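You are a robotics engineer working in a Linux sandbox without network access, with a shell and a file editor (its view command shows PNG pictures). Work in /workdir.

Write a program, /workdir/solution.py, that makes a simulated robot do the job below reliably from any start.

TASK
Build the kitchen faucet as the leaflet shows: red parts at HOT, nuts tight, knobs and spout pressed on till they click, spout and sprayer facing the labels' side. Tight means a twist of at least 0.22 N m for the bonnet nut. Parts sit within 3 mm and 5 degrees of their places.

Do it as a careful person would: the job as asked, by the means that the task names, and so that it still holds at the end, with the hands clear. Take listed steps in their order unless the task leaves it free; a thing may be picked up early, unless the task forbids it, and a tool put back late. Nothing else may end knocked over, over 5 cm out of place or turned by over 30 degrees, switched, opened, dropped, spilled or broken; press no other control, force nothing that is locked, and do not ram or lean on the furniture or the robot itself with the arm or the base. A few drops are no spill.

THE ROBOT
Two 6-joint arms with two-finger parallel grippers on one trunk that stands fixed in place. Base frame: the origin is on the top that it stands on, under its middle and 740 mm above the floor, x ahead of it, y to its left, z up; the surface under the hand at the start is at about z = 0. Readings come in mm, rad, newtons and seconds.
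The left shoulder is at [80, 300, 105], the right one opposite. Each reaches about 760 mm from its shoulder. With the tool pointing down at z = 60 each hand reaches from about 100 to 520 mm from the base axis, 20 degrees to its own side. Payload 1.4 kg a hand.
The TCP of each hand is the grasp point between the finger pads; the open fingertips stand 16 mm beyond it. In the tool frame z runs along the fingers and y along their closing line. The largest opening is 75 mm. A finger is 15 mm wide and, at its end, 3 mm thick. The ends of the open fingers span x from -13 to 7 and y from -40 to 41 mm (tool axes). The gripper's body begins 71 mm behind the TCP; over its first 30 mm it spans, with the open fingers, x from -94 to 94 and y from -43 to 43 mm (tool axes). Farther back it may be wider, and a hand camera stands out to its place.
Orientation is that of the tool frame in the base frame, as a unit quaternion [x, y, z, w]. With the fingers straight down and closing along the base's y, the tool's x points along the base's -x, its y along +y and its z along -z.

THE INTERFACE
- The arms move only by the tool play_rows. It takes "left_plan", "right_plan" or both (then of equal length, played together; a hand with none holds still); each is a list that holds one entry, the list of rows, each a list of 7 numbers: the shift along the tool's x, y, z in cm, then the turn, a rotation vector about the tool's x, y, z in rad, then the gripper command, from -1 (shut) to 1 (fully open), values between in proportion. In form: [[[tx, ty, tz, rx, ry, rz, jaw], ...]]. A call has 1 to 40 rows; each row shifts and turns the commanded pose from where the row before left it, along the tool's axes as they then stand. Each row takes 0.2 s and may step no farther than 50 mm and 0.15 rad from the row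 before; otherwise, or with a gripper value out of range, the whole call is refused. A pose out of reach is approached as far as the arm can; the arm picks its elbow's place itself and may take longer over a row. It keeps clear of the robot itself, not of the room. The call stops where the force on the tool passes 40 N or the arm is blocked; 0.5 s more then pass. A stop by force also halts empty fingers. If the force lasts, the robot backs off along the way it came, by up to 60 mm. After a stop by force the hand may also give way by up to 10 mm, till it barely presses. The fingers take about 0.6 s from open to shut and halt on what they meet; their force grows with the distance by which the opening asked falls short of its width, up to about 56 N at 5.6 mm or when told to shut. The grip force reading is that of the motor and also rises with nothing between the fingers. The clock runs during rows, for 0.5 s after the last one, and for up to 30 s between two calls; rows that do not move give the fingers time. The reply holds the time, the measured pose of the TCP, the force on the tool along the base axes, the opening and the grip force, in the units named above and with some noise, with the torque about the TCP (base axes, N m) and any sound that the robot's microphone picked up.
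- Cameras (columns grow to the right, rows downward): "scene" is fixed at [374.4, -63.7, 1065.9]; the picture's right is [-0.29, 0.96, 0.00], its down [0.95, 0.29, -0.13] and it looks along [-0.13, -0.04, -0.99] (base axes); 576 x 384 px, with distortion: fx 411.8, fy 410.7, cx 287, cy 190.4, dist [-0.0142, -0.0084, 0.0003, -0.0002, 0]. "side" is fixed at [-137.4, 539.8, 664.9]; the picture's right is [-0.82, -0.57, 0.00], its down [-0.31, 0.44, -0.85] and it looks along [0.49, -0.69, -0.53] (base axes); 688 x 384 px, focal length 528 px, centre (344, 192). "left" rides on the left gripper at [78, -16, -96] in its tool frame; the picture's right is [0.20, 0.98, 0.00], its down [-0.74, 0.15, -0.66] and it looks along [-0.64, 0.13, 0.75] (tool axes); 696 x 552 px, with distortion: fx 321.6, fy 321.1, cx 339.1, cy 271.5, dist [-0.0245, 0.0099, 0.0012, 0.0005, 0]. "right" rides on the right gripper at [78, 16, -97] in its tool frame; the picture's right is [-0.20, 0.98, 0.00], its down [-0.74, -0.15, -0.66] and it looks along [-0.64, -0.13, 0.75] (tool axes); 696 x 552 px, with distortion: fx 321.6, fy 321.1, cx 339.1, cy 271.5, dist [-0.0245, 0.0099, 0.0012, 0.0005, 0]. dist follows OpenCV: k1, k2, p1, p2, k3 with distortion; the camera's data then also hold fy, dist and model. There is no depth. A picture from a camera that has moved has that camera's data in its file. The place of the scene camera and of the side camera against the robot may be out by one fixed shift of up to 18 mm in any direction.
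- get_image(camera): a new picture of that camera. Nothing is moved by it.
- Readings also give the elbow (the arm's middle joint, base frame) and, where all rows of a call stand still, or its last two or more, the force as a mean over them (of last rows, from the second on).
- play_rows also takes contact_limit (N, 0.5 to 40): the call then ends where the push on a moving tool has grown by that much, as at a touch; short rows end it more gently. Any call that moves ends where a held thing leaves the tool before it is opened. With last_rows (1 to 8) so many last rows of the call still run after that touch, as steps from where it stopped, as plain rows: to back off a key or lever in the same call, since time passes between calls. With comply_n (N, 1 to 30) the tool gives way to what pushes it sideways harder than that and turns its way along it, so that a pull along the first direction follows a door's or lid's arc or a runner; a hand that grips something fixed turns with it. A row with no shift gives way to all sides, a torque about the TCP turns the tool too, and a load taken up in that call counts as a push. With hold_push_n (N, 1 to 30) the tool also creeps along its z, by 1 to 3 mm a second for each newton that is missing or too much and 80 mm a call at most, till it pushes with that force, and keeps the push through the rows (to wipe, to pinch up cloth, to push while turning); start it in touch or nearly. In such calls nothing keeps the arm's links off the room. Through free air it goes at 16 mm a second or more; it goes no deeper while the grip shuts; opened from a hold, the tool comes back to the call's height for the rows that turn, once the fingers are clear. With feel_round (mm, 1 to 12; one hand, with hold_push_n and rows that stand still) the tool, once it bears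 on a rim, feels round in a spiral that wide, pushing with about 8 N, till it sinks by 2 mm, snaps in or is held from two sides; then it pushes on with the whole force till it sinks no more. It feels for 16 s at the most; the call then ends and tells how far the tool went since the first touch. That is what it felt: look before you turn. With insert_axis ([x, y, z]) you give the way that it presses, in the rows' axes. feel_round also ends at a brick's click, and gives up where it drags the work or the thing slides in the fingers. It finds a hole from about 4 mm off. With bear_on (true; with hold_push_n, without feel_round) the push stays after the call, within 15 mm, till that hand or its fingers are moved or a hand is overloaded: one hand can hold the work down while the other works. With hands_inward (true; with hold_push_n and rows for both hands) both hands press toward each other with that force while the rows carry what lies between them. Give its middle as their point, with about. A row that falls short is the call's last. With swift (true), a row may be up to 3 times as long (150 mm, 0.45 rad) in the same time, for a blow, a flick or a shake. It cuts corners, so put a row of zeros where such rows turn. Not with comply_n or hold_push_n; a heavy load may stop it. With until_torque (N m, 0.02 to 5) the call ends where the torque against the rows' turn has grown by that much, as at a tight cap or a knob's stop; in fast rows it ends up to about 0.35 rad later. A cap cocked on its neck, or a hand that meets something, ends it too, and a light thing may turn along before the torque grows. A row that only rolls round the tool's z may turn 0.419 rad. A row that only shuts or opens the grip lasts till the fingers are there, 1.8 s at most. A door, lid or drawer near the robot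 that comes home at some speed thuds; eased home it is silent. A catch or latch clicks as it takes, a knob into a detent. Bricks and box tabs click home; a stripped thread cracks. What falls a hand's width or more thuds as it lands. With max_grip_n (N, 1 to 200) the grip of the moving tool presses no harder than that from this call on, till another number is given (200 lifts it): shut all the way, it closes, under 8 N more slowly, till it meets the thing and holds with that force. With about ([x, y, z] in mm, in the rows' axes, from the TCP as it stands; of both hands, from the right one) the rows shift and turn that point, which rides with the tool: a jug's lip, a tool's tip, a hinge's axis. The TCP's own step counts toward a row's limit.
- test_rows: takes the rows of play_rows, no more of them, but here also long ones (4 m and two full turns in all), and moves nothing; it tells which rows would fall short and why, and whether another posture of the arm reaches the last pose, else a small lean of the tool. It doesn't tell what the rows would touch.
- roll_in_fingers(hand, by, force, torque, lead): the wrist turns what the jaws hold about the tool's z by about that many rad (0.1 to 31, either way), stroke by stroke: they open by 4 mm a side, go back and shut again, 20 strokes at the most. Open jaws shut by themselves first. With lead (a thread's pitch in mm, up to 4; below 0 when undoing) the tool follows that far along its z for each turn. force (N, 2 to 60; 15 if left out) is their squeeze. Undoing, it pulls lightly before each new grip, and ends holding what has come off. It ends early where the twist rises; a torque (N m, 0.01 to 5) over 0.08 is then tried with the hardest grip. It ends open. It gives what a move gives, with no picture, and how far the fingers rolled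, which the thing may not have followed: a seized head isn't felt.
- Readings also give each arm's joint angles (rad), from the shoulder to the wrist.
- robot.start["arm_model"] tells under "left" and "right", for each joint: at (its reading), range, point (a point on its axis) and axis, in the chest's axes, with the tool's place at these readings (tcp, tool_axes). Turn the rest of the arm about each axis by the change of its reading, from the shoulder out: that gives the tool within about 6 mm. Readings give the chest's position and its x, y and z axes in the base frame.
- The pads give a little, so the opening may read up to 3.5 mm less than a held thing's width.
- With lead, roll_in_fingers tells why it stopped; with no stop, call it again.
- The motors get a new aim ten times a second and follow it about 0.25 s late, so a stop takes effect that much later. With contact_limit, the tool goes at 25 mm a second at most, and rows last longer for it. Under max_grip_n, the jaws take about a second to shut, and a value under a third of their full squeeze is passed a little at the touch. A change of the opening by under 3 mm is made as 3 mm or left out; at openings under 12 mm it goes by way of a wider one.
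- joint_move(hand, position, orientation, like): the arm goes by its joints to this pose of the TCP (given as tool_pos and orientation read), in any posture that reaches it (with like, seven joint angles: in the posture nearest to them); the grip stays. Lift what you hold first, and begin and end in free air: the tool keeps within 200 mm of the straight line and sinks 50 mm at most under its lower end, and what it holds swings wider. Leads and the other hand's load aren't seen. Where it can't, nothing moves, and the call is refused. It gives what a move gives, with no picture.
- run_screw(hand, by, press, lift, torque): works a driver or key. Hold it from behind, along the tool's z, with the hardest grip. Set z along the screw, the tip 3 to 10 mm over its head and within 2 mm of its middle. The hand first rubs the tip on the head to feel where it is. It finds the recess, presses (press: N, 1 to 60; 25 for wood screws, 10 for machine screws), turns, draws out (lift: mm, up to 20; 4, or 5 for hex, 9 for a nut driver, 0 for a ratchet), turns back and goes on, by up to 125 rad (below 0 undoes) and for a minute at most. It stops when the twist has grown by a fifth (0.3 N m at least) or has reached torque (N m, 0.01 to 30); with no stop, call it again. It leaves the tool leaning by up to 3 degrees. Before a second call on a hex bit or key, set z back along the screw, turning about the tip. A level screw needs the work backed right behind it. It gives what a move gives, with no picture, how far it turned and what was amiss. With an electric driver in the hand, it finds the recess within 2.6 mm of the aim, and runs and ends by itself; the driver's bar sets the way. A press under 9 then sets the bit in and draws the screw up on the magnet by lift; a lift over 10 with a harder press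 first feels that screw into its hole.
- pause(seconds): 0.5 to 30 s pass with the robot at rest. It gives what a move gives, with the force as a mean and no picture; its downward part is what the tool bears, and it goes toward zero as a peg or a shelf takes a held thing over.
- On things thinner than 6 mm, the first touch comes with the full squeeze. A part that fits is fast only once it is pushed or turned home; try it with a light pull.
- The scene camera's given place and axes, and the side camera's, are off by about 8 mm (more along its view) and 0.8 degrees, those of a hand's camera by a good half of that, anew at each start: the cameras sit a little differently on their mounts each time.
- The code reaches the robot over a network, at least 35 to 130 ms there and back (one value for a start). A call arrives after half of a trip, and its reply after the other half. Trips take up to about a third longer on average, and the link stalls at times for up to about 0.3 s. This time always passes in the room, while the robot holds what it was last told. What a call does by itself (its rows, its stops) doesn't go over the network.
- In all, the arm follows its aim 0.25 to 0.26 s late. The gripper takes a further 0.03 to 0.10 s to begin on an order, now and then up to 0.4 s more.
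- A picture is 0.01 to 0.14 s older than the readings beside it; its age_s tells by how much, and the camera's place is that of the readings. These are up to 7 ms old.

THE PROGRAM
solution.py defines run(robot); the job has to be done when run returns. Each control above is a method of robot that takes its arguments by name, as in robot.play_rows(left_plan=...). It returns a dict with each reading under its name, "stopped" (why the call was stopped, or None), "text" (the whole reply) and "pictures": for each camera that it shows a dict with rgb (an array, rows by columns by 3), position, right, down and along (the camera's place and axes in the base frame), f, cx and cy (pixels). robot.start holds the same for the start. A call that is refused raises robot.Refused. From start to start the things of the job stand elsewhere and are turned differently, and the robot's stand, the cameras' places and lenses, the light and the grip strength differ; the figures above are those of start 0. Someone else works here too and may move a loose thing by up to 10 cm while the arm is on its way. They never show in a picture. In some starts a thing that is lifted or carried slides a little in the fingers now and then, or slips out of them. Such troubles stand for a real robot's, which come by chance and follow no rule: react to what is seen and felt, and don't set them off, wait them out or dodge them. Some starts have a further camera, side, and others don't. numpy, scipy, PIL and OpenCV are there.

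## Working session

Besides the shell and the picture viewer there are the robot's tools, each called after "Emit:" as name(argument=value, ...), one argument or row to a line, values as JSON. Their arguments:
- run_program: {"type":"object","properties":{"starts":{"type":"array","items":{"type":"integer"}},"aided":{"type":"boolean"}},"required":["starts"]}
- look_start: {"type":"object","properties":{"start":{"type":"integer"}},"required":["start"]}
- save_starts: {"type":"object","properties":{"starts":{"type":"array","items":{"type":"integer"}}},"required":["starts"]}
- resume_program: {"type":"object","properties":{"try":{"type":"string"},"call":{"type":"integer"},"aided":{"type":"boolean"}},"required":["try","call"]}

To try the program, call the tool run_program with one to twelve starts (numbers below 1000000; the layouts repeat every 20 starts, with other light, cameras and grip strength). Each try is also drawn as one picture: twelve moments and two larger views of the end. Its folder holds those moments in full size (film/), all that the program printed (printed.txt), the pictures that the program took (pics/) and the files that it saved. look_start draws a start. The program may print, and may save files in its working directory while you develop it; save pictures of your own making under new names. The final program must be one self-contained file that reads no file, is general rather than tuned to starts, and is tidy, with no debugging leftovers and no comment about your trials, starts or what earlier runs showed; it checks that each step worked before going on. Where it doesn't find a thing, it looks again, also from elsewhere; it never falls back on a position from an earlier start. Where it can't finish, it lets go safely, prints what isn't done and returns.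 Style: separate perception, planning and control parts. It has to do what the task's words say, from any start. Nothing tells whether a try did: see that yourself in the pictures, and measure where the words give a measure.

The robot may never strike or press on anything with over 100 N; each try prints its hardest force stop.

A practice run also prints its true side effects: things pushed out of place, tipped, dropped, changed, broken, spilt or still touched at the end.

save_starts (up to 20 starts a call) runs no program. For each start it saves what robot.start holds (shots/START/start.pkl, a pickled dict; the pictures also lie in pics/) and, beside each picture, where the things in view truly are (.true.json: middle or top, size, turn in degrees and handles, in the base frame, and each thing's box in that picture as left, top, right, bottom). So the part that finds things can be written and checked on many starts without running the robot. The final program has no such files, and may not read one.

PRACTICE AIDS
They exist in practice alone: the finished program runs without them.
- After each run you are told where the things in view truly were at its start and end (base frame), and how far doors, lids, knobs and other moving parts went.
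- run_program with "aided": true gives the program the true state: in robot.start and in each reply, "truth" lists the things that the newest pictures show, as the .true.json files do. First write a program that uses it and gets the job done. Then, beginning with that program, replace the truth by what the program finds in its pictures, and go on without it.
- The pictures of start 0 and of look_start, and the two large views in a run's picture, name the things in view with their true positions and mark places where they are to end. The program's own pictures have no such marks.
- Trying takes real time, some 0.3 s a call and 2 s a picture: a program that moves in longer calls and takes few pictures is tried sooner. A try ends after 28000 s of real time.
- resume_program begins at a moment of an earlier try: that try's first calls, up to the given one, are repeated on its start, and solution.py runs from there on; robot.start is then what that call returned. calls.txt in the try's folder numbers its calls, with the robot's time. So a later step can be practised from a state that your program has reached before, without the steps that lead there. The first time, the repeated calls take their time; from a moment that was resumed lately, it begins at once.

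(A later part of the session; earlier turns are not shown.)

```bash
cd /workdir && cat src/36_find.py
```

```text
# ======================================================================================
# Perception: finding things on the table
# ======================================================================================

@functools.cache
def probes_of(shape, rest):
    """For a shape that lies in a given way: points of each colour seen from above, of the air and table beside it."""
    rest = resting(shape, rest)
    skin = carry(rest, shape.skin(4.0))
    spacing, low, high = np.clip(shape.radius / 30, 1.0, 3.0), skin.min(0), skin.max(0)
    axes = [np.arange(a - 1, b + 1, spacing) for a, b in zip(low, high)]
    grid = lattice(axes).reshape(-1, len(axes[2]), 3)
    depths = np.array([shape.distance(carry(inverse(rest), grid), 1.0, colour) for colour in shape.colours])
    tops = np.max((depths < 0) * np.arange(1, len(axes[2]) + 1), 2)
    on_top = (tops == tops.max(0)) & (tops > 0)
    probes = {}
    for colour, depth, columns in zip(shape.colours, depths, on_top):
        if columns.sum() > 0.1 * on_top.sum():
            deep = grid[columns][depth[columns] < 0.6 * max(depth[columns].min(), -5)]
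            probes[colour] = scattered(deep[::1 + len(deep) // 2000], 20)
    ground = lattice([np.arange(a - 12, b + 12, 3.0) for a, b in zip(low[:2], high[:2])] + [[0.0]])
    room, nearest = cKDTree(skin[:, :2]).query(ground[:, :2])
    beside = (room > 6) & (room < 10)
    air = scattered(np.c_[ground[beside, :2], skin[nearest[beside], 2]], 24)
    return {**probes, "not " + shape.colours[on_top.sum(1).argmax()]: air, "table": scattered(ground[beside], 24)}


class TopMap:
    """The colours of some views, laid onto level planes over the table. Known things are left out."""
    CELL, CORNER, COUNTS, BORDER = 4.0, np.array([-40.0, -740.0]), (200, 330), 64
    PLACES = (lattice([np.arange(n) for n in COUNTS]) * CELL + CORNER).reshape(*COUNTS, 2)

    def __init__(self, world, views, left_out=None):
        self.views, self.pixels, self.layers = views, {}, {}
        for view in views:
            view.camera = world.camera(view.posture)
        self.masks = [world.unexplained(view, left_out) for view in views]

    def samples(self, colour, height):
        """For each view the likeness to a colour at a plane's cells, and which of them it shows."""
        if height not in self.pixels:
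            places = np.dstack([self.PLACES, np.full(self.COUNTS, height)]).astype(np.float32)
            self.pixels = {kept: self.pixels[kept] for kept in list(self.pixels)[-3:]}
            self.pixels[height] = [view.project(places).astype(np.float16) for view in self.views]
        return [(sample(view.colours[colour], pixels) / np.float32(255), sample(mask, pixels) > 0)
                for view, mask, pixels in zip(self.views, self.masks, self.pixels[height])]

    def layer(self, colour, height):
        key = colour, 12.0 * round(height / 12)
        if key not in self.layers:
            total, count = 0.03, 0.2
            for likeness, shown in self.samples(colour.split()[-1], key[1]):
                total, count = total + shown * (1 - likeness if " " in colour else likeness), count + shown
            self.layers[key] = np.pad((total / count).astype(np.float32), self.BORDER)
        return self.layers[key]

    def agreement(self, probes, rotation):
        """For each cell, how well the colours fit a thing that stands there with this rotation."""
        total = np.zeros(self.COUNTS, np.float32)
        for colour, points in probes.items():
            points, share = points @ rotation.T, np.zeros(self.COUNTS, np.float32)
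            for (i, j), height in zip(np.round(points[:, :2] / self.CELL).astype(int) + self.BORDER, points[:, 2]):
                share += self.layer(colour, height)[i:i + self.COUNTS[0], j:j + self.COUNTS[1]]
            total += np.log(share / len(points) + (0.3 if colour == "table" else 0.03))
        return np.exp(total / len(probes))

    def candidates(self, thing, rest, allowed, count, floor=0.0):
        """The likeliest poses of a thing that lies in a given way on the table, or on something level so far above it."""
        probes = {colour: points + (colour != "table") * floor * UP for colour, points in probes_of(thing.shape, rest).items()}
        reach = max(np.linalg.norm(points[:, :2], axis=1).max() for points in probes.values())
        yaws = np.arange(0, thing.period(rest) or DEG, np.clip(10 / reach, 4 * DEG, 30 * DEG))
        merits = np.array([self.agreement(probes, turn((0, 0, yaw))) for yaw in yaws]) * allowed
        best, found = merits.max(0), []
        for _ in range(count):
            cell = np.unravel_index(best.argmax(), best.shape)
            frame = shift(*self.PLACES[cell], floor) @ spin(z=yaws[merits[(slice(None), *cell)].argmax()])
            found.append(frame @ resting(thing.shape, rest))
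            best[np.linalg.norm(self.PLACES - self.PLACES[cell], axis=2) < max(24, 0.3 * reach)] = 0
        return found


class Tumble:
    """Seeks a thing that may lean on others in any way: among random poses, of which the best are shaken again and again."""
    GREYS, LEVELS = (None, "chrome", "white", "black"), np.arange(0, 200, 12.0)

    def __init__(self, world, views, thing):
        self.thing, self.random, shape = thing, np.random.default_rng(0), thing.shape
        grid, skin = lattice([np.arange(a - 9, b + 9, 2.0) for a, b in zip(*shape.box)]), shape.skin(3.0)
        depths = {colour: shape.distance(grid, 12.0, colour) for colour in shape.colours}
        self.cores = {colour: scattered(grid[depth < 0.6 * max(depth.min(), -9)], 16)
                      for colour, depth in depths.items() if depth.min() < 0.4 * np.min(list(depths.values()))}
        self.main = min(depths, key=lambda colour: depths[colour].sum())
        self.air = scattered(grid[np.abs(shape.distance(grid) - 8) < 1], 50)
        self.outward = unit(self.air - skin[cKDTree(skin).query(self.air)[1]])
        self.cells = lattice([TopMap.PLACES[:, 0, 0], TopMap.PLACES[0, :, 1], self.LEVELS]).astype(np.float32)
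        free = np.ones(len(self.cells), bool)
        for other in world.things:
            free &= other.shape.distance(carry(inverse(world.frame(other)), self.cells), 3) > 1
        self.volumes, inner = {}, slice(TopMap.BORDER, -TopMap.BORDER)
        for colour in self.cores:
            top = TopMap(world, views, self.GREYS if colour in self.GREYS else (None, colour))
            volume = np.dstack([top.layer(colour, level)[inner, inner] for level in self.LEVELS])
            self.volumes[colour] = volume * free.reshape(volume.shape)

    def likeness(self, colour, places):
        index = (places - self.cells[0]) / [TopMap.CELL, TopMap.CELL, self.LEVELS[1]]
        return ndimage.map_coordinates(self.volumes[colour], np.moveaxis(index, -1, 0), order=0)

    def merits(self, frames):
        beside = (1 - (frames[:, 2, :3] @ self.outward.T) ** 2) ** 2 + 1e-6
        total = np.log(np.average(1.1 - self.likeness(self.main, carry(frames, self.air)), 1, beside))
        for colour, points in self.cores.items():
            total += (1 + (colour == self.main)) * np.log(self.likeness(colour, carry(frames, points)).mean(1) + 0.05)
        return total - 10 * (frames[:, 2, 2] < np.cos(self.thing.most_tilt))

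    def turned(self, rotations, points, places=None):
        """Poses that turn each about one of the points, and take that to a place."""
        pivots, rotations = self.random.choice(points, len(rotations)), rotations.as_matrix()
        return pose_array((pivots if places is None else places) - np.einsum("nij,nj->ni", rotations, pivots), rotations)

    def candidates(self, allowed, count):
        shape, random, cores, frames = self.thing.shape, self.random, np.vstack(list(self.cores.values())), []
        for colour, points in self.cores.items():
            odds = (self.volumes[colour] * allowed[..., None]).ravel() ** 4
            places = random.choice(self.cells, 30000, p=odds / odds.sum())
            frames.append(self.turned(Rotation.random(len(places), random), points, places))
        frames = np.vstack(frames)
        marks = scattered(cores, 3) if self.thing.symmetry else shape.middle + 15 * np.array([-UP, UP])
        for size in np.geomspace(20, 3, 9):
            frames = frames[np.argsort(-self.merits(frames))]
            first = np.unique(np.round(carry(frames, marks) / 24), axis=0, return_index=True)[1]
            best = frames[np.sort(first)[:int(100 * size)]]
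            turns = Rotation.from_rotvec(random.normal(0, size / (shape.radius + 20), (16 * len(best), 3)))
            shaken = np.repeat(best, 16, 0) @ self.turned(turns, cores)
            shaken[:, :3, 3] += random.normal(0, size / 4, (len(shaken), 3))
            frames = np.vstack([best, shaken])
        places = carry(frames, marks).reshape(len(frames), -1)
        return frames[spread_out(places, self.merits(frames), max(12, shape.radius / 4), count)]


class Clutter:
    """Whatever else is in the way: the space that views show, but never as bare table or as a known thing."""
    LAYER = 12.0
    HEIGHTS = np.arange(LAYER / 2, 330, LAYER)

    def __init__(self, top, world):
        filled = []
        for height in self.HEIGHTS:
            likeness, shown = (np.array(part) for part in zip(*top.samples("bare", height)))
            filled.append(np.any(shown & (likeness < 0.3), 0) & ~np.any(shown & (likeness > 0.7), 0))
        filled = ndimage.grey_closing(ndimage.grey_opening(np.dstack(filled), (3, 3, 1)), (5, 5, 1))
        cells = np.argwhere(filled)
        places = np.c_[TopMap.PLACES[cells[:, 0], cells[:, 1]], self.HEIGHTS[cells[:, 2]]]
        for shape, frame in [(STAND, np.eye(4))] + [(thing.shape, world.frame(thing)) for thing in world.things]:
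            filled[tuple(cells[shape.distance(carry(inverse(frame), places), 10) < 10].T)] = False
        filled[..., 2:] = np.logical_and.accumulate(filled[..., 2:], 2)
        inside = ndimage.distance_transform_edt(ndimage.binary_fill_holes(filled[..., 2]), TopMap.CELL)
        likely = filled & (self.HEIGHTS < 70 + 1.4 * np.maximum(inside[..., None] - 45, 0))
        self.fields = [self.field(part) for part in (filled, likely)]

    def field(self, filled):
        """Each cell's distance from the filled ones."""
        level = [cv2.distanceTransform(np.uint8(~layer), cv2.DIST_L2, cv2.DIST_MASK_PRECISE) for layer in np.moveaxis(filled, 2, 0)]
        level = (TopMap.CELL * np.minimum(np.dstack(level), 200)) ** 2
        return np.sqrt(np.dstack([np.min(level + np.float32(self.HEIGHTS - height) ** 2, 2) for height in self.HEIGHTS]))

    def distances(self, points):
        """The distances from all that may be filled, and from what likely is: wide things alone are taken as tall."""
        index = (points - np.r_[TopMap.CORNER, self.HEIGHTS[0]]) / [TopMap.CELL, TopMap.CELL, self.LAYER]
        return [ndimage.map_coordinates(field, np.moveaxis(index, -1, 0), order=1, mode="nearest") - TopMap.CELL / 2
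                for field in self.fields]


class Trial:
    """A guess at a thing's pose, and what has come of fitting it to views. A round one's ends differ most end on."""

    def __init__(self, world, thing, frame, spread, parent, views):
        self.world, self.thing, self.frame, self.spread, self.parent, self.fits = world, thing, frame, spread, parent, []
        world.put(thing, frame, spread, parent)
        eyes = np.array([view.camera[:3, 3] for view in views]) - world.middle(thing)
        worth = np.array([world.sight(view, thing) ** 2 for view in views]) / np.linalg.norm(eyes, axis=1)
        if not thing.symmetry and not upright(world.frame(thing)):
            worth[np.argmax(worth * (unit(eyes) @ world.frame(thing)[:3, 2]))] *= 3
        self.views = [views[k] for k in np.argsort(worth)[::-1] if worth[k] > 0]
        self.state = world.state()

    def adopt(self):
        self.world.put(self.thing, self.frame, self.spread, self.parent)
        self.world.restore(self.state)

    def advance(self):
        if len(self.fits) < len(self.views):
            self.adopt()
            self.fits.append(self.world.measure(self.views[len(self.fits)], self.thing, 0.4, 2))
            self.state = self.world.state()

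    def merit(self):
        """Edges count in all views; each colour in its best one, since glare washes them out."""
        support, share, likeness = *np.reshape([(fit.support, fit.share) for fit in self.fits], (-1, 2)).T, {}
        for fit in self.fits:
            for colour, value in fit.likeness.items():
                likeness[colour] = max(value, likeness.get(colour, 0.0))
        seen = ramp(share.max(initial=0), 0, 0.5)
        return (share ** 2 @ support + 0.04) / (share @ share + 0.2) * np.sqrt(seen * overall(likeness))


Guesses = namedtuple("Guesses", "frames spread odds", defaults=(1.0,))


def locate(world, thing, groups, views, least, parent=None):
    """Puts a thing at the guess that fits the views best; each group drops its worse ones view by view. Gives the merit."""
    before, merit, best = world.state(), 0.0, None
    for frames, spread, odds in groups:
        trials = [Trial(world, thing, frame, spread, parent, views) for frame in frames]
        for keep in (len(trials), len(trials) // 4 + 5, 3, 2):
            trials = trials[:keep]
            for trial in trials:
                trial.advance()
            trials.sort(key=Trial.merit, reverse=True)
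        if trials and odds * trials[0].merit() > max(merit, least):
            merit, best = odds * trials[0].merit(), trials[0]
        world.restore(before)
    world.forget(thing)
    if best:
        best.adopt()
    return merit


class Finder:
    """Finds the kit's things in the views of a survey. A part in doubt may have fallen since it was last seen."""
    LEAST = 0.33

    def __init__(self, world, kit):
        self.world, self.kit, self.last, self.doubted = world, kit, {}, set()
        reach = np.min([np.linalg.norm(TopMap.PLACES - SHOULDER[hand][:2], axis=2) for hand in HANDS], 0)
        self.allowed = (reach < 680) & (TopMap.PLACES[..., 0] > -10)

    def holes(self):
        """The poses of a thing that stands in a free hole of the holder."""
        if self.kit.holder not in self.world.things:
            return []
        taken = [self.world.frame(thing)[:2, 3] for thing in self.world.things
                 if thing is not self.kit.holder and thing.parent is None]
        frames = [self.world.frame(self.kit.holder) @ shift(y=y, z=HOLDER_FLOOR) for y in (-HOLDER_HOLE, HOLDER_HOLE)]
        return [frame for frame in frames if all(np.linalg.norm(frame[:2, 3] - place) > 25 for place in taken)]

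    def find_body(self, views):
        """Until the body has been seen, the two arms' views don't agree: each arm tries by itself."""
        world, body, before, found = self.world, self.kit.body, self.world.state(), []
        for hand in HANDS:
            own = [view for view in views if view.posture.hand == hand]
            frames = TopMap(world, own).candidates(body, UPRIGHT, self.allowed, 3)
            frames += [frame @ shift(y=2 * BODY.middle[1]) @ spin(z=np.pi) for frame in frames]
            if merit := locate(world, body, [Guesses(frames, doubt(15, 0.05, 0.05, 4))], own, self.LEAST):
                found.append((merit, world.frame(body)))
            world.restore(before)
            world.forget(body)
        if found:
            world.put(body, max(found, key=lambda pair: pair[0])[1], doubt(8, 0.05, 0.05, 2))

    def calibrate(self, views):
        """Fits the body in one arm's views, beginning with each of the best, and keeps what suits them all most."""
        world, body, before, results = self.world, self.kit.body, self.world.state(), []
        views = sorted((view for view in views if world.sight(view, body) > 0.3), key=lambda view: -world.sight(view, body))
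        for first in range(min(len(views), 3)):
            world.restore(before)
            fits = [world.measure(view, body, 0.52, 6) for view in views[first:] + views[:first]]
            results.append((sum(fit.support * fit.share for fit in fits), world.state()))
        world.restore(max(results, key=lambda pair: pair[0], default=(0, before))[1])

    def standing(self, thing, top):
        """Guesses at a thing that stands upright: where its colours show, or in the holder."""
        kit = self.kit
        count = 0 if thing is kit.spout else 14 if thing in (kit.plate, kit.ring) else 5
        frames = top.candidates(thing, UPRIGHT, self.allowed, count)
        if thing not in (kit.spout, kit.sprayer):
            return Guesses(frames, doubt(6, 0.05, 0.05, 30 if thing in kit.cartridges else 5))
        frames = [frame @ spin(z=yaw) for frame in frames + self.holes() for yaw in YAWS[::6]]
        return Guesses(frames, doubt(4, 1, 1.2, 8) if thing is kit.spout else doubt(5, 0.5, 0.05, 25), self.odds(thing))

    def odds(self, thing):
        """The spout's chrome shows weak edges; less will do while it is known to stand in the holder."""
        return 1.4 if thing is self.kit.spout and thing not in self.doubted else 1.0

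    def fallen(self, part, top):
        """Guesses at a part that has fallen: in its rests on the table or higher up, as it last was, and leaning anyhow."""
        def lying(rest, count, floor):
            frames = top.candidates(part, rest, near, count, floor)
            end_for_end = pose(2 * part.shape.middle[2] * UP) @ spin(x=np.pi)
            return frames + [frame @ end_for_end for frame in frames if rest == ON_SIDE and not part.symmetry]

        near = self.allowed * np.exp(-np.sum((TopMap.PLACES - self.last[part][:2, 3]) ** 2, 2) / 450 ** 2)
        groups = [Guesses(lying(rest, 6, 0), doubt(6, 0.3, 0.5, 12)) for rest in part.rests]
        higher = [frame for rest in part.rests for floor in (24, 48, 72) for frame in lying(rest, 3, floor)]
        leaning = [self.last[part], *Tumble(self.world, top.views, part).candidates(near, 30)]
        return groups + [Guesses(higher, doubt(6, 8, 1, 12), 0.85), Guesses(leaning, doubt(5, 6, 7, 7), 0.85)]

    def find(self, thing, views):
        self.world.forget(thing)
        top = TopMap(self.world, views)
        groups = [self.standing(thing, top)] + (self.fallen(thing, top) if thing in self.doubted else [])
        merit = locate(self.world, thing, groups, views, self.LEAST)
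        return self.find_ends(thing, views) if merit and thing is self.kit.plate else merit

    def find_ends(self, plate, views):
        """A plate also fits fairly well when shifted along its length, above all from one hole to the next."""
        frames = [self.world.frame(plate) @ shift(y=y) for y in np.linspace(*VALVE_Y.values(), 9)]
        spread = doubt(6, 0.05, 0.05, 3) + (plate in self.doubted) * doubt(0, 3, 3, 0)
        return locate(self.world, plate, [Guesses(frames, spread)], views, self.LEAST)

    def lose(self, thing):
        """Forgets a thing's pose but for where to look for it."""
        if thing in self.world.things:
            self.last[thing] = self.world.frame(thing)
            self.world.forget(thing)

    def take_stock(self, views):
        """Finds the body, once, and anew all that lies loose: first where it was, then elsewhere."""
        world, kit = self.world, self.kit
        order = [*kit.knobs, *kit.nuts, kit.holder, kit.spout, kit.plate, *kit.cartridges, kit.sprayer, kit.ring]
        for thing in order:
            if thing.parent is None or thing in self.doubted:
                self.lose(thing)
        if kit.body not in world.things:
            self.find_body(views)
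        for hand in HANDS if kit.body in world.things else ():
            self.calibrate([view for view in views if view.posture.hand == hand])
        for thing in order:
            if thing not in world.things and thing in self.last and thing not in self.doubted:
                guess = Guesses([self.last[thing]], doubt(4, 0.3, 0.3, 5), self.odds(thing))
                if not locate(world, thing, [guess], views, self.LEAST) and thing in kit.parts:
                    self.doubted.add(thing)
        for thing in order:
            if thing not in world.things:
                self.find(thing, views)
        if all(nut in world.things and nut.parent is None for nut in kit.nuts):
            seats = sorted((nut.seat for nut in kit.nuts), key=lambda seat: seat[1, 3])
            for nut, seat in zip(sorted(kit.nuts, key=lambda nut: world.frame(nut)[1, 3]), seats):
                nut.seat = seat
        self.map_clutter(views)

    def map_clutter(self, views):
        self.world.clutter = Clutter(TopMap(self.world, views), self.world)
```

```bash
cd /workdir && cat src/34_world.py dev/dbg.py; cat tmp/b1.py
```

```text
# ======================================================================================
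# Perception: where the hands, the cameras and the things truly are
# ======================================================================================

def doubt(across, up, lean, yaw):
    """The spreads of a pose: sideways and upward in mm, lean and yaw in degrees."""
    return np.array([across, across, up, lean * DEG, lean * DEG, yaw * DEG])


def read_joints(reply, hand):
    """The joint readings, with the left arm's mirrored back, and refined by the finer reading of the tool's place."""
    joints = np.array(reply[hand + "_joint angles"], float)[[0, 1, 3, 4, 5, 6]]
    if hand == "left":
        joints = joints * [-1, 1, 1, 1, -1, -1] + [0, 0, 0, 0, np.pi, 0]
    places = tool_pose(hand, joints + np.vstack([np.zeros(6), 1e-4 * np.eye(6)]))[:, :3, 3]
    slopes = (places[1:] - places[0]) / 1e-4
    return joints + slopes @ np.linalg.solve(slopes.T @ slopes + 1e4 * np.eye(3), reply[hand + "_tool_pos"] - places[0])


class Posture:
    """One or many sets of an arm's joint readings."""

    def __init__(self, hand, joints):
        self.hand, self.joints, self.levers = hand, joints, levers(hand, joints)


class Thing:
    """A rigid thing. Its anchor is its pose on its parent: the base (None), a hand, or another thing."""
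    SIZE_DOUBT = 0.001

    def __init__(self, name, shape, symmetry=2 * np.pi):
        self.name, self.shape, self.symmetry, self.parent, self.anchor = name, shape, symmetry, None, None
        self.spots = {colour: scattered(shape.skin(3.0, colour), 150) for colour in shape.colours if colour != "chrome"}
        self.points = scattered(shape.skin(3.0), int(min(40 + shape.radius, 200)))

    def period(self, rest):
        """The turn on the table after which it looks the same in a rest; 0 if it is round."""
        return self.symmetry if rest in (UPRIGHT, UPSIDE_DOWN) else 2 * np.pi

    def lies_alike(self, a, b):
        """Whether it fills the same space, the same way up, at two poses."""
        return a[:3, 2] @ b[:3, 2] > 0.95 and self.shape.distance(carry(inverse(a) @ b, self.points)).max() < 7


Fit = namedtuple("Fit", "support likeness share")


class World:
    """The best knowledge of every pose, with the errors of the arms' readings and of the cameras' places."""
    OFFSETS, SAG = np.array([0.6, 0.7, 1.1, 1.8, 1.5, 3.0]) * DEG, np.array([0, 1, 1, 1, 1, 0]) * 0.5 * DEG
    PLAY = np.array([0.14, 0.06, 0.06, 0.09, 0.1, 0.1]) * DEG
    TINT_BINS = np.arange(0.04, 0.3, 0.01), np.arange(0.14, 0.38, 0.01)

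    def __init__(self, start):
        self.belief, self.things, self.clutter = Belief(), [], None
        self.postures, self.gaps, self.looked_from, self.stated, self.table_tints = {}, {}, {}, {}, {}
        self.read(start)
        for hand in HANDS:
            self.belief.restart((hand, "joints"), np.r_[self.OFFSETS, self.SAG / 2 + 1e-6], np.r_[np.zeros(6), self.SAG])
            self.belief.restart((hand, "base"), doubt(15, 8, 0.35, 0.01), [0, 0, 0, 0, -0.75 * DEG, 0])
            self.belief.restart((hand, "play"), self.PLAY)
            self.belief.restart((hand, "camera"), doubt(5, 5, 0.35, 0.35))
            self.stated[hand] = inverse(tool_pose(hand, self.joints(hand))) @ stated_pose(start["pictures"][hand])
            self.looked_from[hand], self.table_tints[hand] = self.postures[hand], 0
        for hand in HANDS:
            self.belief.learn(lambda x: self.frame(hand, x)[:3, 3], start[hand + "_tool_pos"], 2.0)

    def read(self, reply):
        for hand in HANDS:
            self.postures[hand], self.gaps[hand] = Posture(hand, read_joints(reply, hand)), reply[hand + "_finger_gap"]

    def joints(self, hand):
        return self.postures[hand].joints

    def group(self, key, unknowns=None):
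        return (self.belief.mean if unknowns is None else unknowns)[self.belief.slots[key]]

    def play_kept(self, posture):
        """The share of each joint's play, as last seen, that still holds in this posture."""
        moved = posture.joints - self.looked_from[posture.hand].joints
        return np.exp(-(moved / 0.005) ** 2 - np.linalg.norm(moved, axis=-1, keepdims=True) / 0.4)

    def joint_errors(self, posture, unknowns=None):
        errors, play = self.group((posture.hand, "joints"), unknowns), self.group((posture.hand, "play"), unknowns)
        return errors[:6] + errors[6:] * posture.levers + self.play_kept(posture) * play

    def footing(self, hand, unknowns=None):
        """How the whole arm is displaced from where its readings have it."""
        return nudged(pose(SHOULDER[hand]), self.group((hand, "base"), unknowns)) @ pose(-SHOULDER[hand])

    def tool(self, posture, unknowns=None):
        """The tool's true pose at one or many sets of readings."""
        joints = posture.joints + self.joint_errors(posture, unknowns)
        return self.footing(posture.hand, unknowns) @ tool_pose(posture.hand, joints)

    def balls(self, posture, gap):
        """The true centres, and the radii, of the balls that fill an arm at one or many sets of readings."""
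        centres, radii = arm_balls(posture.hand, posture.joints + self.joint_errors(posture), gap)
        return carry(self.footing(posture.hand), centres), radii

    def readings_for(self, hand, tool):
        """The joint readings at one or many true poses of the tool."""
        joints = joints_for(hand, inverse(self.footing(hand)) @ tool)
        return joints - self.joint_errors(Posture(hand, joints - self.joint_errors(Posture(hand, joints))))

    def frame(self, of, unknowns=None):
        """The true pose of a hand's tool or of a thing."""
        if of in HANDS:
            return self.tool(self.postures[of], unknowns)
        return np.eye(4) if of is None else self.frame(of.parent, unknowns) @ self.seat(of, unknowns)

    def seat(self, thing, unknowns=None):
        """The thing's pose on its parent. In a hand it turns about the fingers, elsewhere about its own origin."""
        change = self.group(thing, unknowns)
        return nudge(change) @ thing.anchor if thing.parent in HANDS else nudged(thing.anchor, change)

    def mount(self, hand, unknowns=None):
        return nudged(CAMERA_MOUNT[hand], self.group((hand, "camera"), unknowns))

    def camera(self, posture, unknowns=None):
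        return self.tool(posture, unknowns) @ self.mount(posture.hand, unknowns)

    def middle(self, thing):
        return carry(self.frame(thing), thing.shape.middle)

    def keys(self, of):
        if of in HANDS:
            return [(of, "base"), (of, "joints"), (of, "play")]
        return [of] + self.keys(of.parent) if of else []

    def put(self, thing, frame, spread, parent=None):
        """Starts afresh with a thing at a pose on a parent."""
        thing.parent, thing.anchor = parent, frame
        self.belief.restart(thing, spread)
        self.belief.restart((thing, "size"), [thing.SIZE_DOUBT])
        if thing not in self.things:
            self.things.append(thing)

    def state(self):
        return self.belief.mean.copy(), self.belief.covariance.copy(), dict(self.looked_from)

    def restore(self, state):
        self.belief.mean, self.belief.covariance = (np.pad(part, (0, len(self.belief.mean) - len(part))) for part in state[:2])
        self.looked_from = dict(state[2])

    def forget(self, thing):
        self.things = [other for other in self.things if thing not in self.keys(other)]

    def held_by(self, hand):
        return next((thing for thing in self.things if thing.parent == hand), None)

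    def view(self, hand, picture):
        """Makes a view of a new picture, with the robot's own gripper masked and its colours sorted."""
        self.postures[hand] = Posture(hand, joints_for(hand, stated_pose(picture) @ inverse(self.stated[hand])))
        view = View(picture, self.postures[hand], self.camera(self.postures[hand]))
        for piece in gripper_pieces(hand, self.gaps[hand]):
            view.cover(view.clear, carry(self.frame(hand), piece), 3)
        for other in HANDS:
            centres, radii = self.balls(self.postures[other], self.gaps[other])
            thick = radii > (35 if other == hand else 10)
            for centre, radius in zip(centres[thick], radii[thick]):
                view.cover(view.clear, centre + (radius + 10) * BALL, 1)
        tint = tints(view.rgb)
        maps = colour_maps(tint - self.table_tint(view, tint).astype(np.float32), ramp(view.rgb.max(2), 235, 250))
        view.colours = {colour: (255 * likeness + 0.5).astype(np.uint8) for colour, likeness in maps.items()}
        return view

    def table_tint(self, view, tint):
        """The commonest wood-like tint on the table, over all of this camera's pictures."""
        local = carry(inverse(view.camera), lattice([np.arange(40.0, 560, 8), np.arange(-600.0, 400, 8), [0.0]]))
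        pixels = view.pixels(local[local[:, 2] > 50])
        found = sample(tint, pixels[view.shows(pixels)])
        counts = np.histogram2d(found[:, 0], found[:, 1], self.TINT_BINS)[0]
        self.table_tints[view.posture.hand] += ndimage.gaussian_filter(counts, 1.5)
        peak = np.unravel_index(self.table_tints[view.posture.hand].argmax(), counts.shape)
        hue = np.array([bins[k] + 0.005 for bins, k in zip(self.TINT_BINS, peak)])
        wood = found[np.linalg.norm(found[:, :2] - hue, axis=1) < 0.05]
        return np.r_[hue, np.median(wood[:, 2]) if len(wood) > 40 else np.median(tint[..., 2]) + 0.2]

    def unexplained(self, view, colours=None):
        """A mask of the view's pixels that show neither the robot nor a known thing, or none of these colours on it."""
        mask = view.clear.copy()
        for shape, frame in [(STAND, np.eye(4))] + [(thing.shape, self.frame(thing)) for thing in self.things]:
            for colour, piece in shape.pieces:
                if colours is None or colour in colours:
                    view.cover(mask, carry(frame, piece), 2)
        return mask

    def attend(self, view):
        """Turns to a view: the joints' play there is only partly what it was in the view before."""
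        hand = view.posture.hand
        if self.looked_from[hand] is not view.posture:
            kept = self.play_kept(view.posture)
            self.belief.loosen((hand, "play"), self.PLAY * np.sqrt(1.02 - kept ** 2), kept)
            self.belief.loosen((hand, "joints"), np.r_[self.OFFSETS, self.SAG] * 0.01)
            self.looked_from[hand] = view.posture

    def visible(self, view, thing, points, unknowns):
        """Which of the thing's points nothing else hides."""
        camera = self.camera(view.posture, unknowns)
        places = carry(self.frame(thing, unknowns), points)
        local = carry(inverse(camera), places)
        keep = (local[:, 2] > 20) & view.shows(view.pixels(local))
        for other in self.things:
            if other is not thing and keep.any():
                inward = inverse(self.frame(other, unknowns))
                keep[keep] = ~other.shape.hides(carry(inward, places[keep]), carry(inward, camera[:3, 3]), 0.8)
        return keep

    def sight(self, view, thing):
        """The share of a thing that a view should show."""
        return self.visible(view, thing, thing.points[:30], self.belief.mean).mean()

    def outline(self, view, thing, unknowns):
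        """The edges that a thing should show. It may look a little larger or smaller than it is, as if nearer or farther."""
        def to_camera(x):
            frame = inverse(self.camera(view.posture, x)) @ self.frame(thing, x)
            return pose(self.group((thing, "size"), x) * carry(frame, thing.shape.middle)) @ frame

        hand, eye = view.posture.hand, inverse(to_camera(unknowns))[:3, 3]
        spacing = max(1.2, 3 * np.linalg.norm(eye - thing.shape.middle) / view.focal[0])
        points, directions = thing.shape.edges(eye, spacing)
        keep = self.visible(view, thing, points, unknowns)
        if keep.sum() < 12:
            return None
        keys = {(hand, "camera"), (thing, "size")} | set(self.keys(hand)) ^ set(self.keys(thing))
        return Outline(view, points[keep], directions[keep], to_camera, unknowns, self.belief.columns(keys), keep.mean())

    def spots(self, view, thing, unknowns):
        """Points of each colour that show on the thing."""
        eye, found = carry(inverse(self.frame(thing, unknowns)), self.camera(view.posture, unknowns)[:3, 3]), {}
        for colour, points in thing.spots.items():
            points = points[thing.shape.distance(points + 3 * unit(eye - points)) > 1.2]
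            points = points[~thing.shape.hides(points, eye)]
            points = points[self.visible(view, thing, points, unknowns)]
            if len(points) > 3:
                found[colour] = points[::-(-len(points) // 40)]
        return found

    def best_fit(self, outline, spots, tries):
        """Searches the outline's range of doubt and fits it at the likeliest places; gives the best unknowns."""
        fits = [self.belief.fit([outline], (4, 2.5), guess)[0] for guess in self.belief.guesses(outline, spots, tries)]
        fits.append(self.belief.fit([outline], (2,))[0])
        return max(fits, key=lambda x: outline.support(x) + 0.5 * overall(outline.likeness(x, spots)))

    def measure(self, view, thing, least=0.45, tries=3):
        """Fits a thing to a view, and learns from that if at least so much of its outline is there."""
        self.attend(view)
        outline = self.outline(view, thing, self.belief.mean)
        if outline is None:
            return Fit(0.0, {}, 0.0)
        spots = self.spots(view, thing, self.belief.mean)
        unknowns = self.best_fit(outline, spots, tries)
        outline = self.outline(view, thing, unknowns) or outline
        unknowns, covariance = self.belief.fit([outline], (3, 2), unknowns)
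        fit = Fit(outline.support(unknowns), outline.likeness(unknowns, spots), outline.share)
        if fit.support >= least:
            self.belief.mean, self.belief.covariance = unknowns, covariance
        return fit

    def follow(self, view, thing, spreads):
        """Measures a thing with more and more doubt added, and keeps the best fit. Tells whether that is a fair one;
        where the colours agree, fainter edges will do."""
        before, best, state = self.state(), 0.0, None
        for number, spread in enumerate(spreads):
            if number < 2 or best < 0.6:
                self.restore(before)
                self.belief.loosen(thing, spread)
                fit = self.measure(view, thing, 0.0, 4)
                support = fit.support - number * max(0.05, 0.03 / (fit.share + 0.01))
                support += 0.1 * ramp(min(fit.likeness.values(), default=0.0), 0.4, 0.7)
                if support > best:
                    best, state = support, self.state()
        self.restore(state if best > 0.4 else before)
        return best > 0.4

    def better_yaw(self, view, thing):
        """Tries all yaws of a thing whose yaw shows only in small features. Tells whether another one was taken."""
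        anchor, yaws, merits = thing.anchor, wrap(np.arange(0, thing.symmetry, 6 * DEG), thing.symmetry), []
        for yaw in yaws:
            thing.anchor = anchor @ spin(z=yaw)
            outline = self.outline(view, thing, self.belief.mean)
            merits.append(outline.boldness(self.belief.mean) if outline else 0.0)
        better = max(merits) > merits[0] + 3
        thing.anchor = anchor @ spin(z=yaws[np.argmax(merits)]) if better else anchor
        return better

    def measure_mount(self, hand, pictures):
        """Finds the camera's place on the tool from the open fingers; a mean of pictures blurs their background."""
        blend = dict(pictures[0], rgb=np.mean([picture["rgb"] for picture in pictures], 0))
        outline = Outline(View(blend, None, np.eye(4)), *finger_edges(hand, FULL_GAP),
                          lambda x: inverse(self.mount(hand, x)), self.belief.mean,
                          self.belief.columns([(hand, "camera")]))
        self.belief.mean, self.belief.covariance = self.belief.fit([outline], (2, 2), self.best_fit(outline, {}, 6))
        return outline.support(self.belief.mean)
"""dev instrumentation of lib"""
from hx import *
import traceback,sys
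LOG=open('log.txt','w');CUR={}
def log(*a): print(f"[{CUR['R'].n} {CUR['R'].last['clock']:.0f}s]",*a,file=LOG,flush=True)
def f1(v): return '['+' '.join('%.1f'%x for x in v)+']'
def pitch_of(T): return round(np.arccos(-T[2,2])/DEG)
class Rec2(Rec):
    def __getattr__(s,name):
        if name.startswith('__') or name=='r': raise AttributeError(name)
        def f(**k):
            r=getattr(s.r,name)(**k);s.n+=1
            if r.get('truth'): s.truth=r['truth']
            if name!='get_image':
                s.last=r;e=extra(r)
                if e: log('  >>',' | '.join(e)[:260])
            return r
        return f
def wrap_(cls,name,after=None,before=None):
    o=getattr(cls,name)
    def f(s,*a,**k):
        b=before(s,*a,**k) if before else None
        r=o(s,*a,**k)
        if after: after(s,r,b,*a,**k)
        return r
    setattr(cls,name,f)
FITS=[]
def m_before(W,v,t,*a,**k): return inverse(W.frame(v.posture.hand))@W.frame(t)
def m_after(W,r,b,v,t,*a,**k):
    F=inverse(W.frame(v.posture.hand))@W.frame(t);d=difference(F,b);FITS.append((t,f'{t.name} {r.support:.2f}/{r.share:.1f} {np.linalg.norm(d[:3]):.1f}mm {np.linalg.norm(d[3:])/DEG:.1f}d'))
wrap_(World,'measure',m_after,m_before)
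_watch=Handler.watch
def watch(s,arm,*a):
    FITS.clear();look=arm.look;got=[]
    arm.look=lambda:(got.append(look()),got[0])[1]
    try: return _watch(s,arm,*a)
    finally:
        del arm.look
        log('   see',arm.hand[0],'; '.join(x for _,x in FITS))
        if got: overlay(s.world,got[0],[t for t in dict.fromkeys(t for t,_ in FITS) if t in s.world.things],'o%04d.jpg'%CUR['R'].n)
Handler.watch=watch
def stock(s,r,b,views):
    log('stock',' | '.join(f'{t.name} {f1(s.world.frame(t)[:2,3])} {heading(s.world.frame(t))/DEG:.0f}' for t in s.world.things if t.parent is None))
    miss=[t.name for t in [s.kit.body,s.kit.holder]+s.kit.parts if t not in s.world.things]
    if miss: log('MISSING',miss)
wrap_(Finder,'take_stock',stock)
MER=[]
wrap_(Finder,'find',lambda s,r,b,t,*a:log('  find',t.name,round(r,2),*([f1(s.world.middle(t)),'tilt %.0f'%(tilt(s.world.frame(t))/DEG)] if r else []),'%.0fs'%(time.time()-b)) if r<.5 or t in s.doubted else None,lambda *a:time.time())
wrap_(Planner,'carrying',lambda s,r,b,part,g:log('  plan',part.name,'->',getattr(g.parent,'name','table'),r.hand,'%.1f'%r.cost,'%.0fs'%(time.time()-b)) if r.cost>5 or not upright(s.world.frame(part)) else None,lambda *a:time.time())
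wrap_(Handler,'set_down',lambda s,r,b,arm,part,g:log('  down',part.name,f1(r[:3,3]),'tilt %.0f'%(tilt(r)/DEG),'is %.0f'%(tilt(s.world.frame(part))/DEG),'pitch',pitch_of(arm.pose())))
def reached(s,r,b,part,plan,place=None):
    arm,c=r;T=(place() if place else s.world.frame(part))@c.grip.tool@shift(y=c.grip.aside);log(' reached',part.name,arm.hand,'cost %.1f'%c.cost,'pitch',pitch_of(T),'head %.0f'%(wrap(heading(T)+np.pi)/DEG),'lean %.0f'%(np.arctan2(-c.grip.tool[2,0],-c.grip.tool[2,2])/DEG),f1(c.grip.tool[:3,3]),'goal',c.goal,'miss',f1(difference(arm.pose(),T)[:3]))
wrap_(Handler,'reach',reached)
wrap_(Handler,'close_on',lambda s,r,b,arm,part,*a:log('  gap',arm.gap(),arm.reply[arm.hand+'_finger_force']))
def felt(a,r,b,T,*x,**k):
    d=difference(a.pose(),T);log('  felt',f1(d[:3]),f1(d[3:]/DEG),'F',a.reply[a.hand+'_force'])
wrap_(Arm,'feel_to',felt)
def settled(a,r,b,T,*x):
    if CUR['R'].n>b: d=difference(a.pose(),T);log('  settled x%d'%(CUR['R'].n-b),f1(d[:3]),f1(d[3:]/DEG))
wrap_(Arm,'settle',settled,lambda *a:CUR['R'].n)
wrap_(Arm,'bear_down',lambda a,r,b,p:log('  bear %.0f'%p,'moved',f1(difference(a.pose(),b)[:3]),f1(difference(a.pose(),b)[3:]/DEG),'F',a.reply[a.hand+'_force'],'T',a.reply[a.hand+'_wrist_torque']),lambda a,p:a.pose())
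_lg=Handler.let_go
def let_go(s,arm,part,*a):
    _lg(s,arm,part,*a)
    if part.parent: log(' left',part.name,f1(np.array(s.offset(part))/[1,1,DEG,DEG]))
Handler.let_go=let_go
def _print(*a):
    if sys.exc_info()[0] not in (None,Mishap): log('!! BUG',traceback.format_exc()[-900:])
    log('!!',*a);SAID.append(' '.join(map(str,a))[:110])
SAID=[];wrap_(Handler,'draw_out',lambda s,r,b,arm,part:log('  drawn',r,'holder',f1(difference(s.world.frame(s.kit.holder),b)/[1,1,1,DEG,DEG,DEG]),arm.reply[arm.hand+'_force']),lambda s,*a:s.world.frame(s.kit.holder))
lib.print=_print
def routed(s,r,b,goal,gap):
    who=[];q=s.world.joints(s.hand);names=['stand']+[t.name for t in s.world.things if t.parent not in HANDS]+['table','other arm','own arm','maybe','clutter']
    for node,room in r:
        if room<5:
            k,p,l=s.rooms(np.linspace(q,node,14),gap,s.world.held_by(s.hand));m=np.vstack([k,p*0+40,l+15])[:,1:-1];i=np.unravel_index(m.argmin(),m.shape);who.append('%s@%d'%(names[i[0]],i[1]))
        q=node
    log('  route' if not who else '  tight',s.hand[0],[round(float(x[1])) for x in r],*who)
wrap_(Space,'route',routed)
wrap_(Space,'way_out',lambda s,r,b,*a:log('  way_out',f1(r)) if r.any() else None)
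wrap_(Placing,'entered',lambda s,r,b:log('  entered' if r else '  RIM',s.part.name,f1(b),'->',f1(s.offset())),lambda s:s.offset())
def truth_of(name):
    return [t for t in (CUR['R'].truth or []) if t['name']==name]
def traced(a,r,b,T,push=0,**k):
    if 'until_torque' in k: log('  stroke',len(T),'rows ->',r,'turned %.1f'%(difference(a.pose(),b)[5]/DEG),'F',a.reply[a.hand+'_force'],'T',a.reply[a.hand+'_wrist_torque'],'gap',a.gap())
wrap_(Arm,'trace',traced,lambda a,*x,**k:a.pose())
LAG=open('lag.pkl','wb')
def played(a,r,b,poses,**k):
    h=a.hand;pickle.dump(dict(n=CUR['R'].n,hand=h,q0=b[0],c0=b[1],q=a.world.joints(h).copy(),c=joints_for(h,a.command),way=joints_for(h,np.array(poses)),trim=a.trim.copy(),borne=a.borne,k=k,ok=r,F=a.reply[h+'_force'],T=a.reply[h+'_wrist_torque'],by=sys._getframe(2).f_code.co_name,held=getattr(a.world.held_by(h),'name',None)),LAG);LAG.flush()
import sys
wrap_(Arm,'play',played,lambda a,*x,**k:(a.world.joints(a.hand).copy(),joints_for(a.hand,a.command)))
def checkpoint(B,i):
    R=CUR['R'];B.planner.shunned=[]
    for a in B.arms.values(): a.robot=None
    pickle.dump((R.n,i,B),open(f'ck{i:02d}.pkl','wb'))
    for a in B.arms.values(): a.robot=R
for _n in ('tighten','face','press','confirm'): wrap_(Builder,_n,None,lambda s,p,_n=_n:log(' STAGE',_n,p.name))
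wrap_(Builder,'accept',lambda s,r,b,p:log('  accept',r,p.name,f1(b)),lambda s,p:np.array(s.offset(p))/[1,1,DEG,DEG])
DROPS=set()
_sd=Handler.set_down
def leaky(B,arm,part,goals):
    """practice: let the part go early on its way, once"""
    if part in DROPS:
        DROPS.discard(part);R=CUR['R']
        class Leak:
            Refused=R.Refused
            def joint_move(s,**a): return R.joint_move(**a)
            def play_rows(s,**a):
                rows=a[arm.hand+'_plan'][0];n=int(CUR['rng'].integers(0,max(1,min(10,len(rows)-3))));arm.robot=R
                arm.opening=min(part.width+9,75);log('DROP',part.name,'row',n,'of',len(rows));del rows[n+3:]
                for r in rows[n:]: r[6]=2*arm.opening/75-1
                arm.call(R.play_rows,**a);arm.adrift=True;arm.anchor();arm.set_opening(0);raise Mishap('practice drop')
        arm.robot=Leak()
    return _sd(B,arm,part,goals)
Handler.set_down=leaky
def drive(robot,ck=None,stop=99,drops=(),only=None,seed=0,later=None):
    i0=0
    if ck:
        from fallen import rebuild
        n,i0,B=pickle.load(open(ck,'rb'));R=CUR['R']=Rec2(robot,n);B=rebuild(B)
        for a in B.arms.values(): a.robot=R
        if later:
            R.n=later;B.world.read(robot.start);B.stale=True;B.finder.doubted.add(B.kit.parts[i0])
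            for a in B.arms.values():
                a.command,a.adrift,a.reply,a.opening,a.trim=a.reading(),True,robot.start,max(a.gap(),10),np.zeros(6)
    else: R=CUR['R']=Rec2(robot);B=Builder(R)
    CUR['rng']=np.random.default_rng(seed+int(os.getcwd().split('start')[-1].split('_')[0]));steps=B.kit.parts+B.kit.swivelling;failed=[]
    DROPS.update(steps[i] for i in drops)
    try:
        for i,part in list(enumerate(steps))[i0:stop]:
            if only and i not in only or any(abs(part.seat[1,3]-steps[j].seat[1,3])<1 and (j>0 and j!=7) for j in failed): continue
            checkpoint(B,i);log('STEP',i,part.name)
            if not B.attempt(part):
                failed.append(i)
                if not drops: break
                B.clear_away()
        B.clear_away();print(f'FAILED at {failed}' if failed else 'DONE','surveys',B.surveys,'|',' | '.join(x for x in SAID if 'practice' not in x and 'not where it was' not in x)[:420])
    except Exception as e:
        log(traceback.format_exc()[-1500:]);print('CRASH',repr(e),' | '.join(SAID)[:500])
    return B
import sys;sys.path[:0]=['/workdir/dev']
from replay import *
import time,glob
runs=sys.argv[1:]
for run in runs:
    try: B=builder(run,1)
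    except Exception as e: print(run,'ERR',repr(e));continue
    W,P,K=B.world,B.planner,B.kit
    for g in HANDS: W.postures[g]=Posture(g,parked(g));W.gaps[g]=75.
    out=[];t0=time.time()
    for step,part in B.steps()[1:]:
        if part not in W.things: out.append(part.name+' missing');continue
        n=step.__name__
        if n=='seat':
            goals=Goals(K.body,part.seat@part.turns)
            if not part.stands: goals=Goals(K.body,part.seat@ALL_TURNS,(YAWS>0)+0.3*np.abs(wrap(YAWS)))
            c=P.carrying(part,goals);s='%.1f%s'%(c.cost,(c.hand or '-')[0])
            if c.cost>=5:
                so=P.stopovers(part,goals)
                s+='/%.1f'%(P.carrying(part,so).cost if len(so.frames) else np.inf)
            W.put(part,part.seat,doubt(.4,1,.5,1.5),K.body)
        elif n=='press': c=P.pressing(part);s='%.1f%s'%(c.cost,(c.hand or '-')[0])
        elif n=='tighten':
            c=P.turning(part,W.frame(K.body)@part.seat@shift(z=-4.2),-210*DEG);s='%.1f%s %d'%(c.cost,(c.hand or '-')[0],(c.goal or 0)/DEG)
        else: continue
        out.append(f'{n[0]}{part.name.split()[-1][:4]} {s}')
    print(run,'%.0fs'%(time.time()-t0),' | '.join(out),flush=True)
```

```bash
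cd /workdir && ls runs | tail -30; grep -n -A28 "def gripper_balls" src/22_arm_model.py; grep -n "CAMERA_MOUNT" src/22_arm_model.py; cat dev/replay.py; grep -h "reached spout \|STEP.*spout\|!!" runs/047*655*/log.txt | tail -30
```

```text
044_start528
044_start529
044_start530
044_start531
045_start601
045_start603
045_start604
045_start606
045_start608
045_start619
046_start639
046_start640
046_start642
046_start645
046_start647
046_start649
047_start650
047_start651
047_start652
047_start653
047_start654
047_start655
048_start756
048_start757
048_start758
048_start761
048_start763
048_start773
049_start653
050_start653
134:def gripper_balls(hand, gap):
135-    """Balls (x, y, z, radius) that together fill the gripper, its camera and the wrist, in the tool's frame."""
136-    balls = []
137-    for z, back, thickness in ((14.5, -7.8, 2.4), (8, -12, 3.6), (0, -18, 5), (-12, -27, 7.3), (-23, -35, 12),
138-                               (-34, -43, 17), (-47, -60, 22), (-60, -96, 25)):
139-        radius = thickness / 2
140-        for x in np.linspace(6 - radius, back + radius, int((6 - back) / max(thickness, 6)) + 2):
141-            balls += [(x, side * (gap / 2 + radius), z, radius) for side in (-1, 1)]
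142-    balls += [(x, y, -77, 14) for x in np.linspace(-8, -82, 5) for y in np.linspace(-33, 33, 4)]
143-    balls += [(x, 0, z, 33) for x, z in ((-30, -105), (-70, -105), (-44, -135), (-44, -166), (-44, -195))]
144-    balls += [(*point, 9) for point in along((-10, 0, -128), (78, 17, -108), 16)[0]] + [(83, 18, -102, 21)]
145-    balls = np.array(balls, float)
146-    return mirrored(hand, balls[:, :3]), balls[:, 3]
147-
148-
149-def arm_balls(hand, joints, gap):
150-    """The centres and radii of balls along the arm, from above the shoulder on, and then those of its gripper."""
151-    (points, tool), (on_tool, radii) = links(hand, joints), gripper_balls(hand, round(gap))
152-    on_links = np.stack([(1 - share) * points[..., k, :] + share * points[..., k + 1, :] for k, share in LINK_PLACES], -2)
153-    return np.concatenate([on_links, carry(tool, on_tool)], -2), np.r_[np.full(len(LINK_PLACES), 36.0), radii]
154-
155-
156-def stand(mast_margin, column_margin):
157-    """The mast and the arms' columns."""
158-    return Shape(Lathe([(0, 0), (50 + mast_margin, 0), (50 + mast_margin, 35), (35 + mast_margin, 40),
159-                        (33 + mast_margin, 100), (0, 100)], None),
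160-                 Tube(np.linspace((0, 0, 90), (-150, 0, 570), 7), 18 + mast_margin, None),
161-                 *[Lathe([(0, 0), (37 + column_margin, 0), (37 + column_margin, 135), (0, 135)], None,
162-                         shift(*SHOULDER[hand][:2])) for hand in HANDS],
106:CAMERA_MOUNT = {hand: camera_mount(hand) for hand in HANDS}
"""offline: a checkpoint's Builder with the survey pictures taken between two calls"""
import sys;sys.path[:0]=['/workdir/dev','/workdir/tmp']
from fallen import *
import json,pp
def builder(run,ck): return rebuild(pickle.load(open(f'/workdir/runs/{run}/ck{ck:02d}.pkl','rb'))[2])
def views_of(B,run,a,b):
    W=B.world;V=[]
    for f in dict.fromkeys(pp.pic(run,n) for n in range(a,b+1)):
        if f==pp.pic(run,a-1): continue
        p=json.load(open(f[:-3]+'json'));p['rgb']=cv2.imread(f)[...,::-1];h='left' if 'left' in f else 'right'
        for g in HANDS: W.postures[g]=Posture(g,parked(g));W.gaps[g]=75.
        V.append(W.view(h,p))
    for g in HANDS: W.postures[g]=Posture(g,parked(g))
    return V
def show(B,t):
    W=B.world
    return f'{t.name} {np.round(W.middle(t))} tilt {tilt(W.frame(t))/DEG:.0f}' if t in W.things else t.name+' none'
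[388 745s] STEP 11 seat spout ring
[395 758s]  reached spout ring right cost 1.3 pitch 10 head -60 lean 10 [-1.0 1.7 19.5] goal None miss [-1.1 -0.8 -0.6]
[417 788s] STEP 12 seat spout
[425 805s]  reached spout right cost 1.7 pitch 31 head -112 lean 21 [-30.7 -0.4 171.4] goal None miss [0.9 -0.5 -1.3]
[506 919s] !! seat spout: the spout does not go into its place
[542 962s]  reached spout right cost 0.6 pitch 31 head -31 lean 30 [-2.9 0.0 136.1] goal None miss [0.0 -0.0 -2.4]
[584 1031s] !! seat spout: the spout is not where it was
[635 1175s]  reached spout right cost 0.6 pitch 32 head -1 lean 30 [-2.9 0.0 136.1] goal None miss [-0.2 1.4 -1.3]
[656 1209s] !! seat spout: the spout is not where it was
[707 1360s]  reached spout right cost 1.7 pitch 32 head -22 lean 21 [-30.7 -0.4 171.4] goal None miss [0.7 0.3 -0.3]
[797 1497s] STEP 13 face spout
[797 1497s] STEP 14 press spout
[805 1506s]  reached spout right cost 0.5 pitch 21 head 0 lean 20 [-2.6 0.0 136.3] goal None miss [-0.9 0.3 0.9]
[817 1519s] STEP 15 face spout
```

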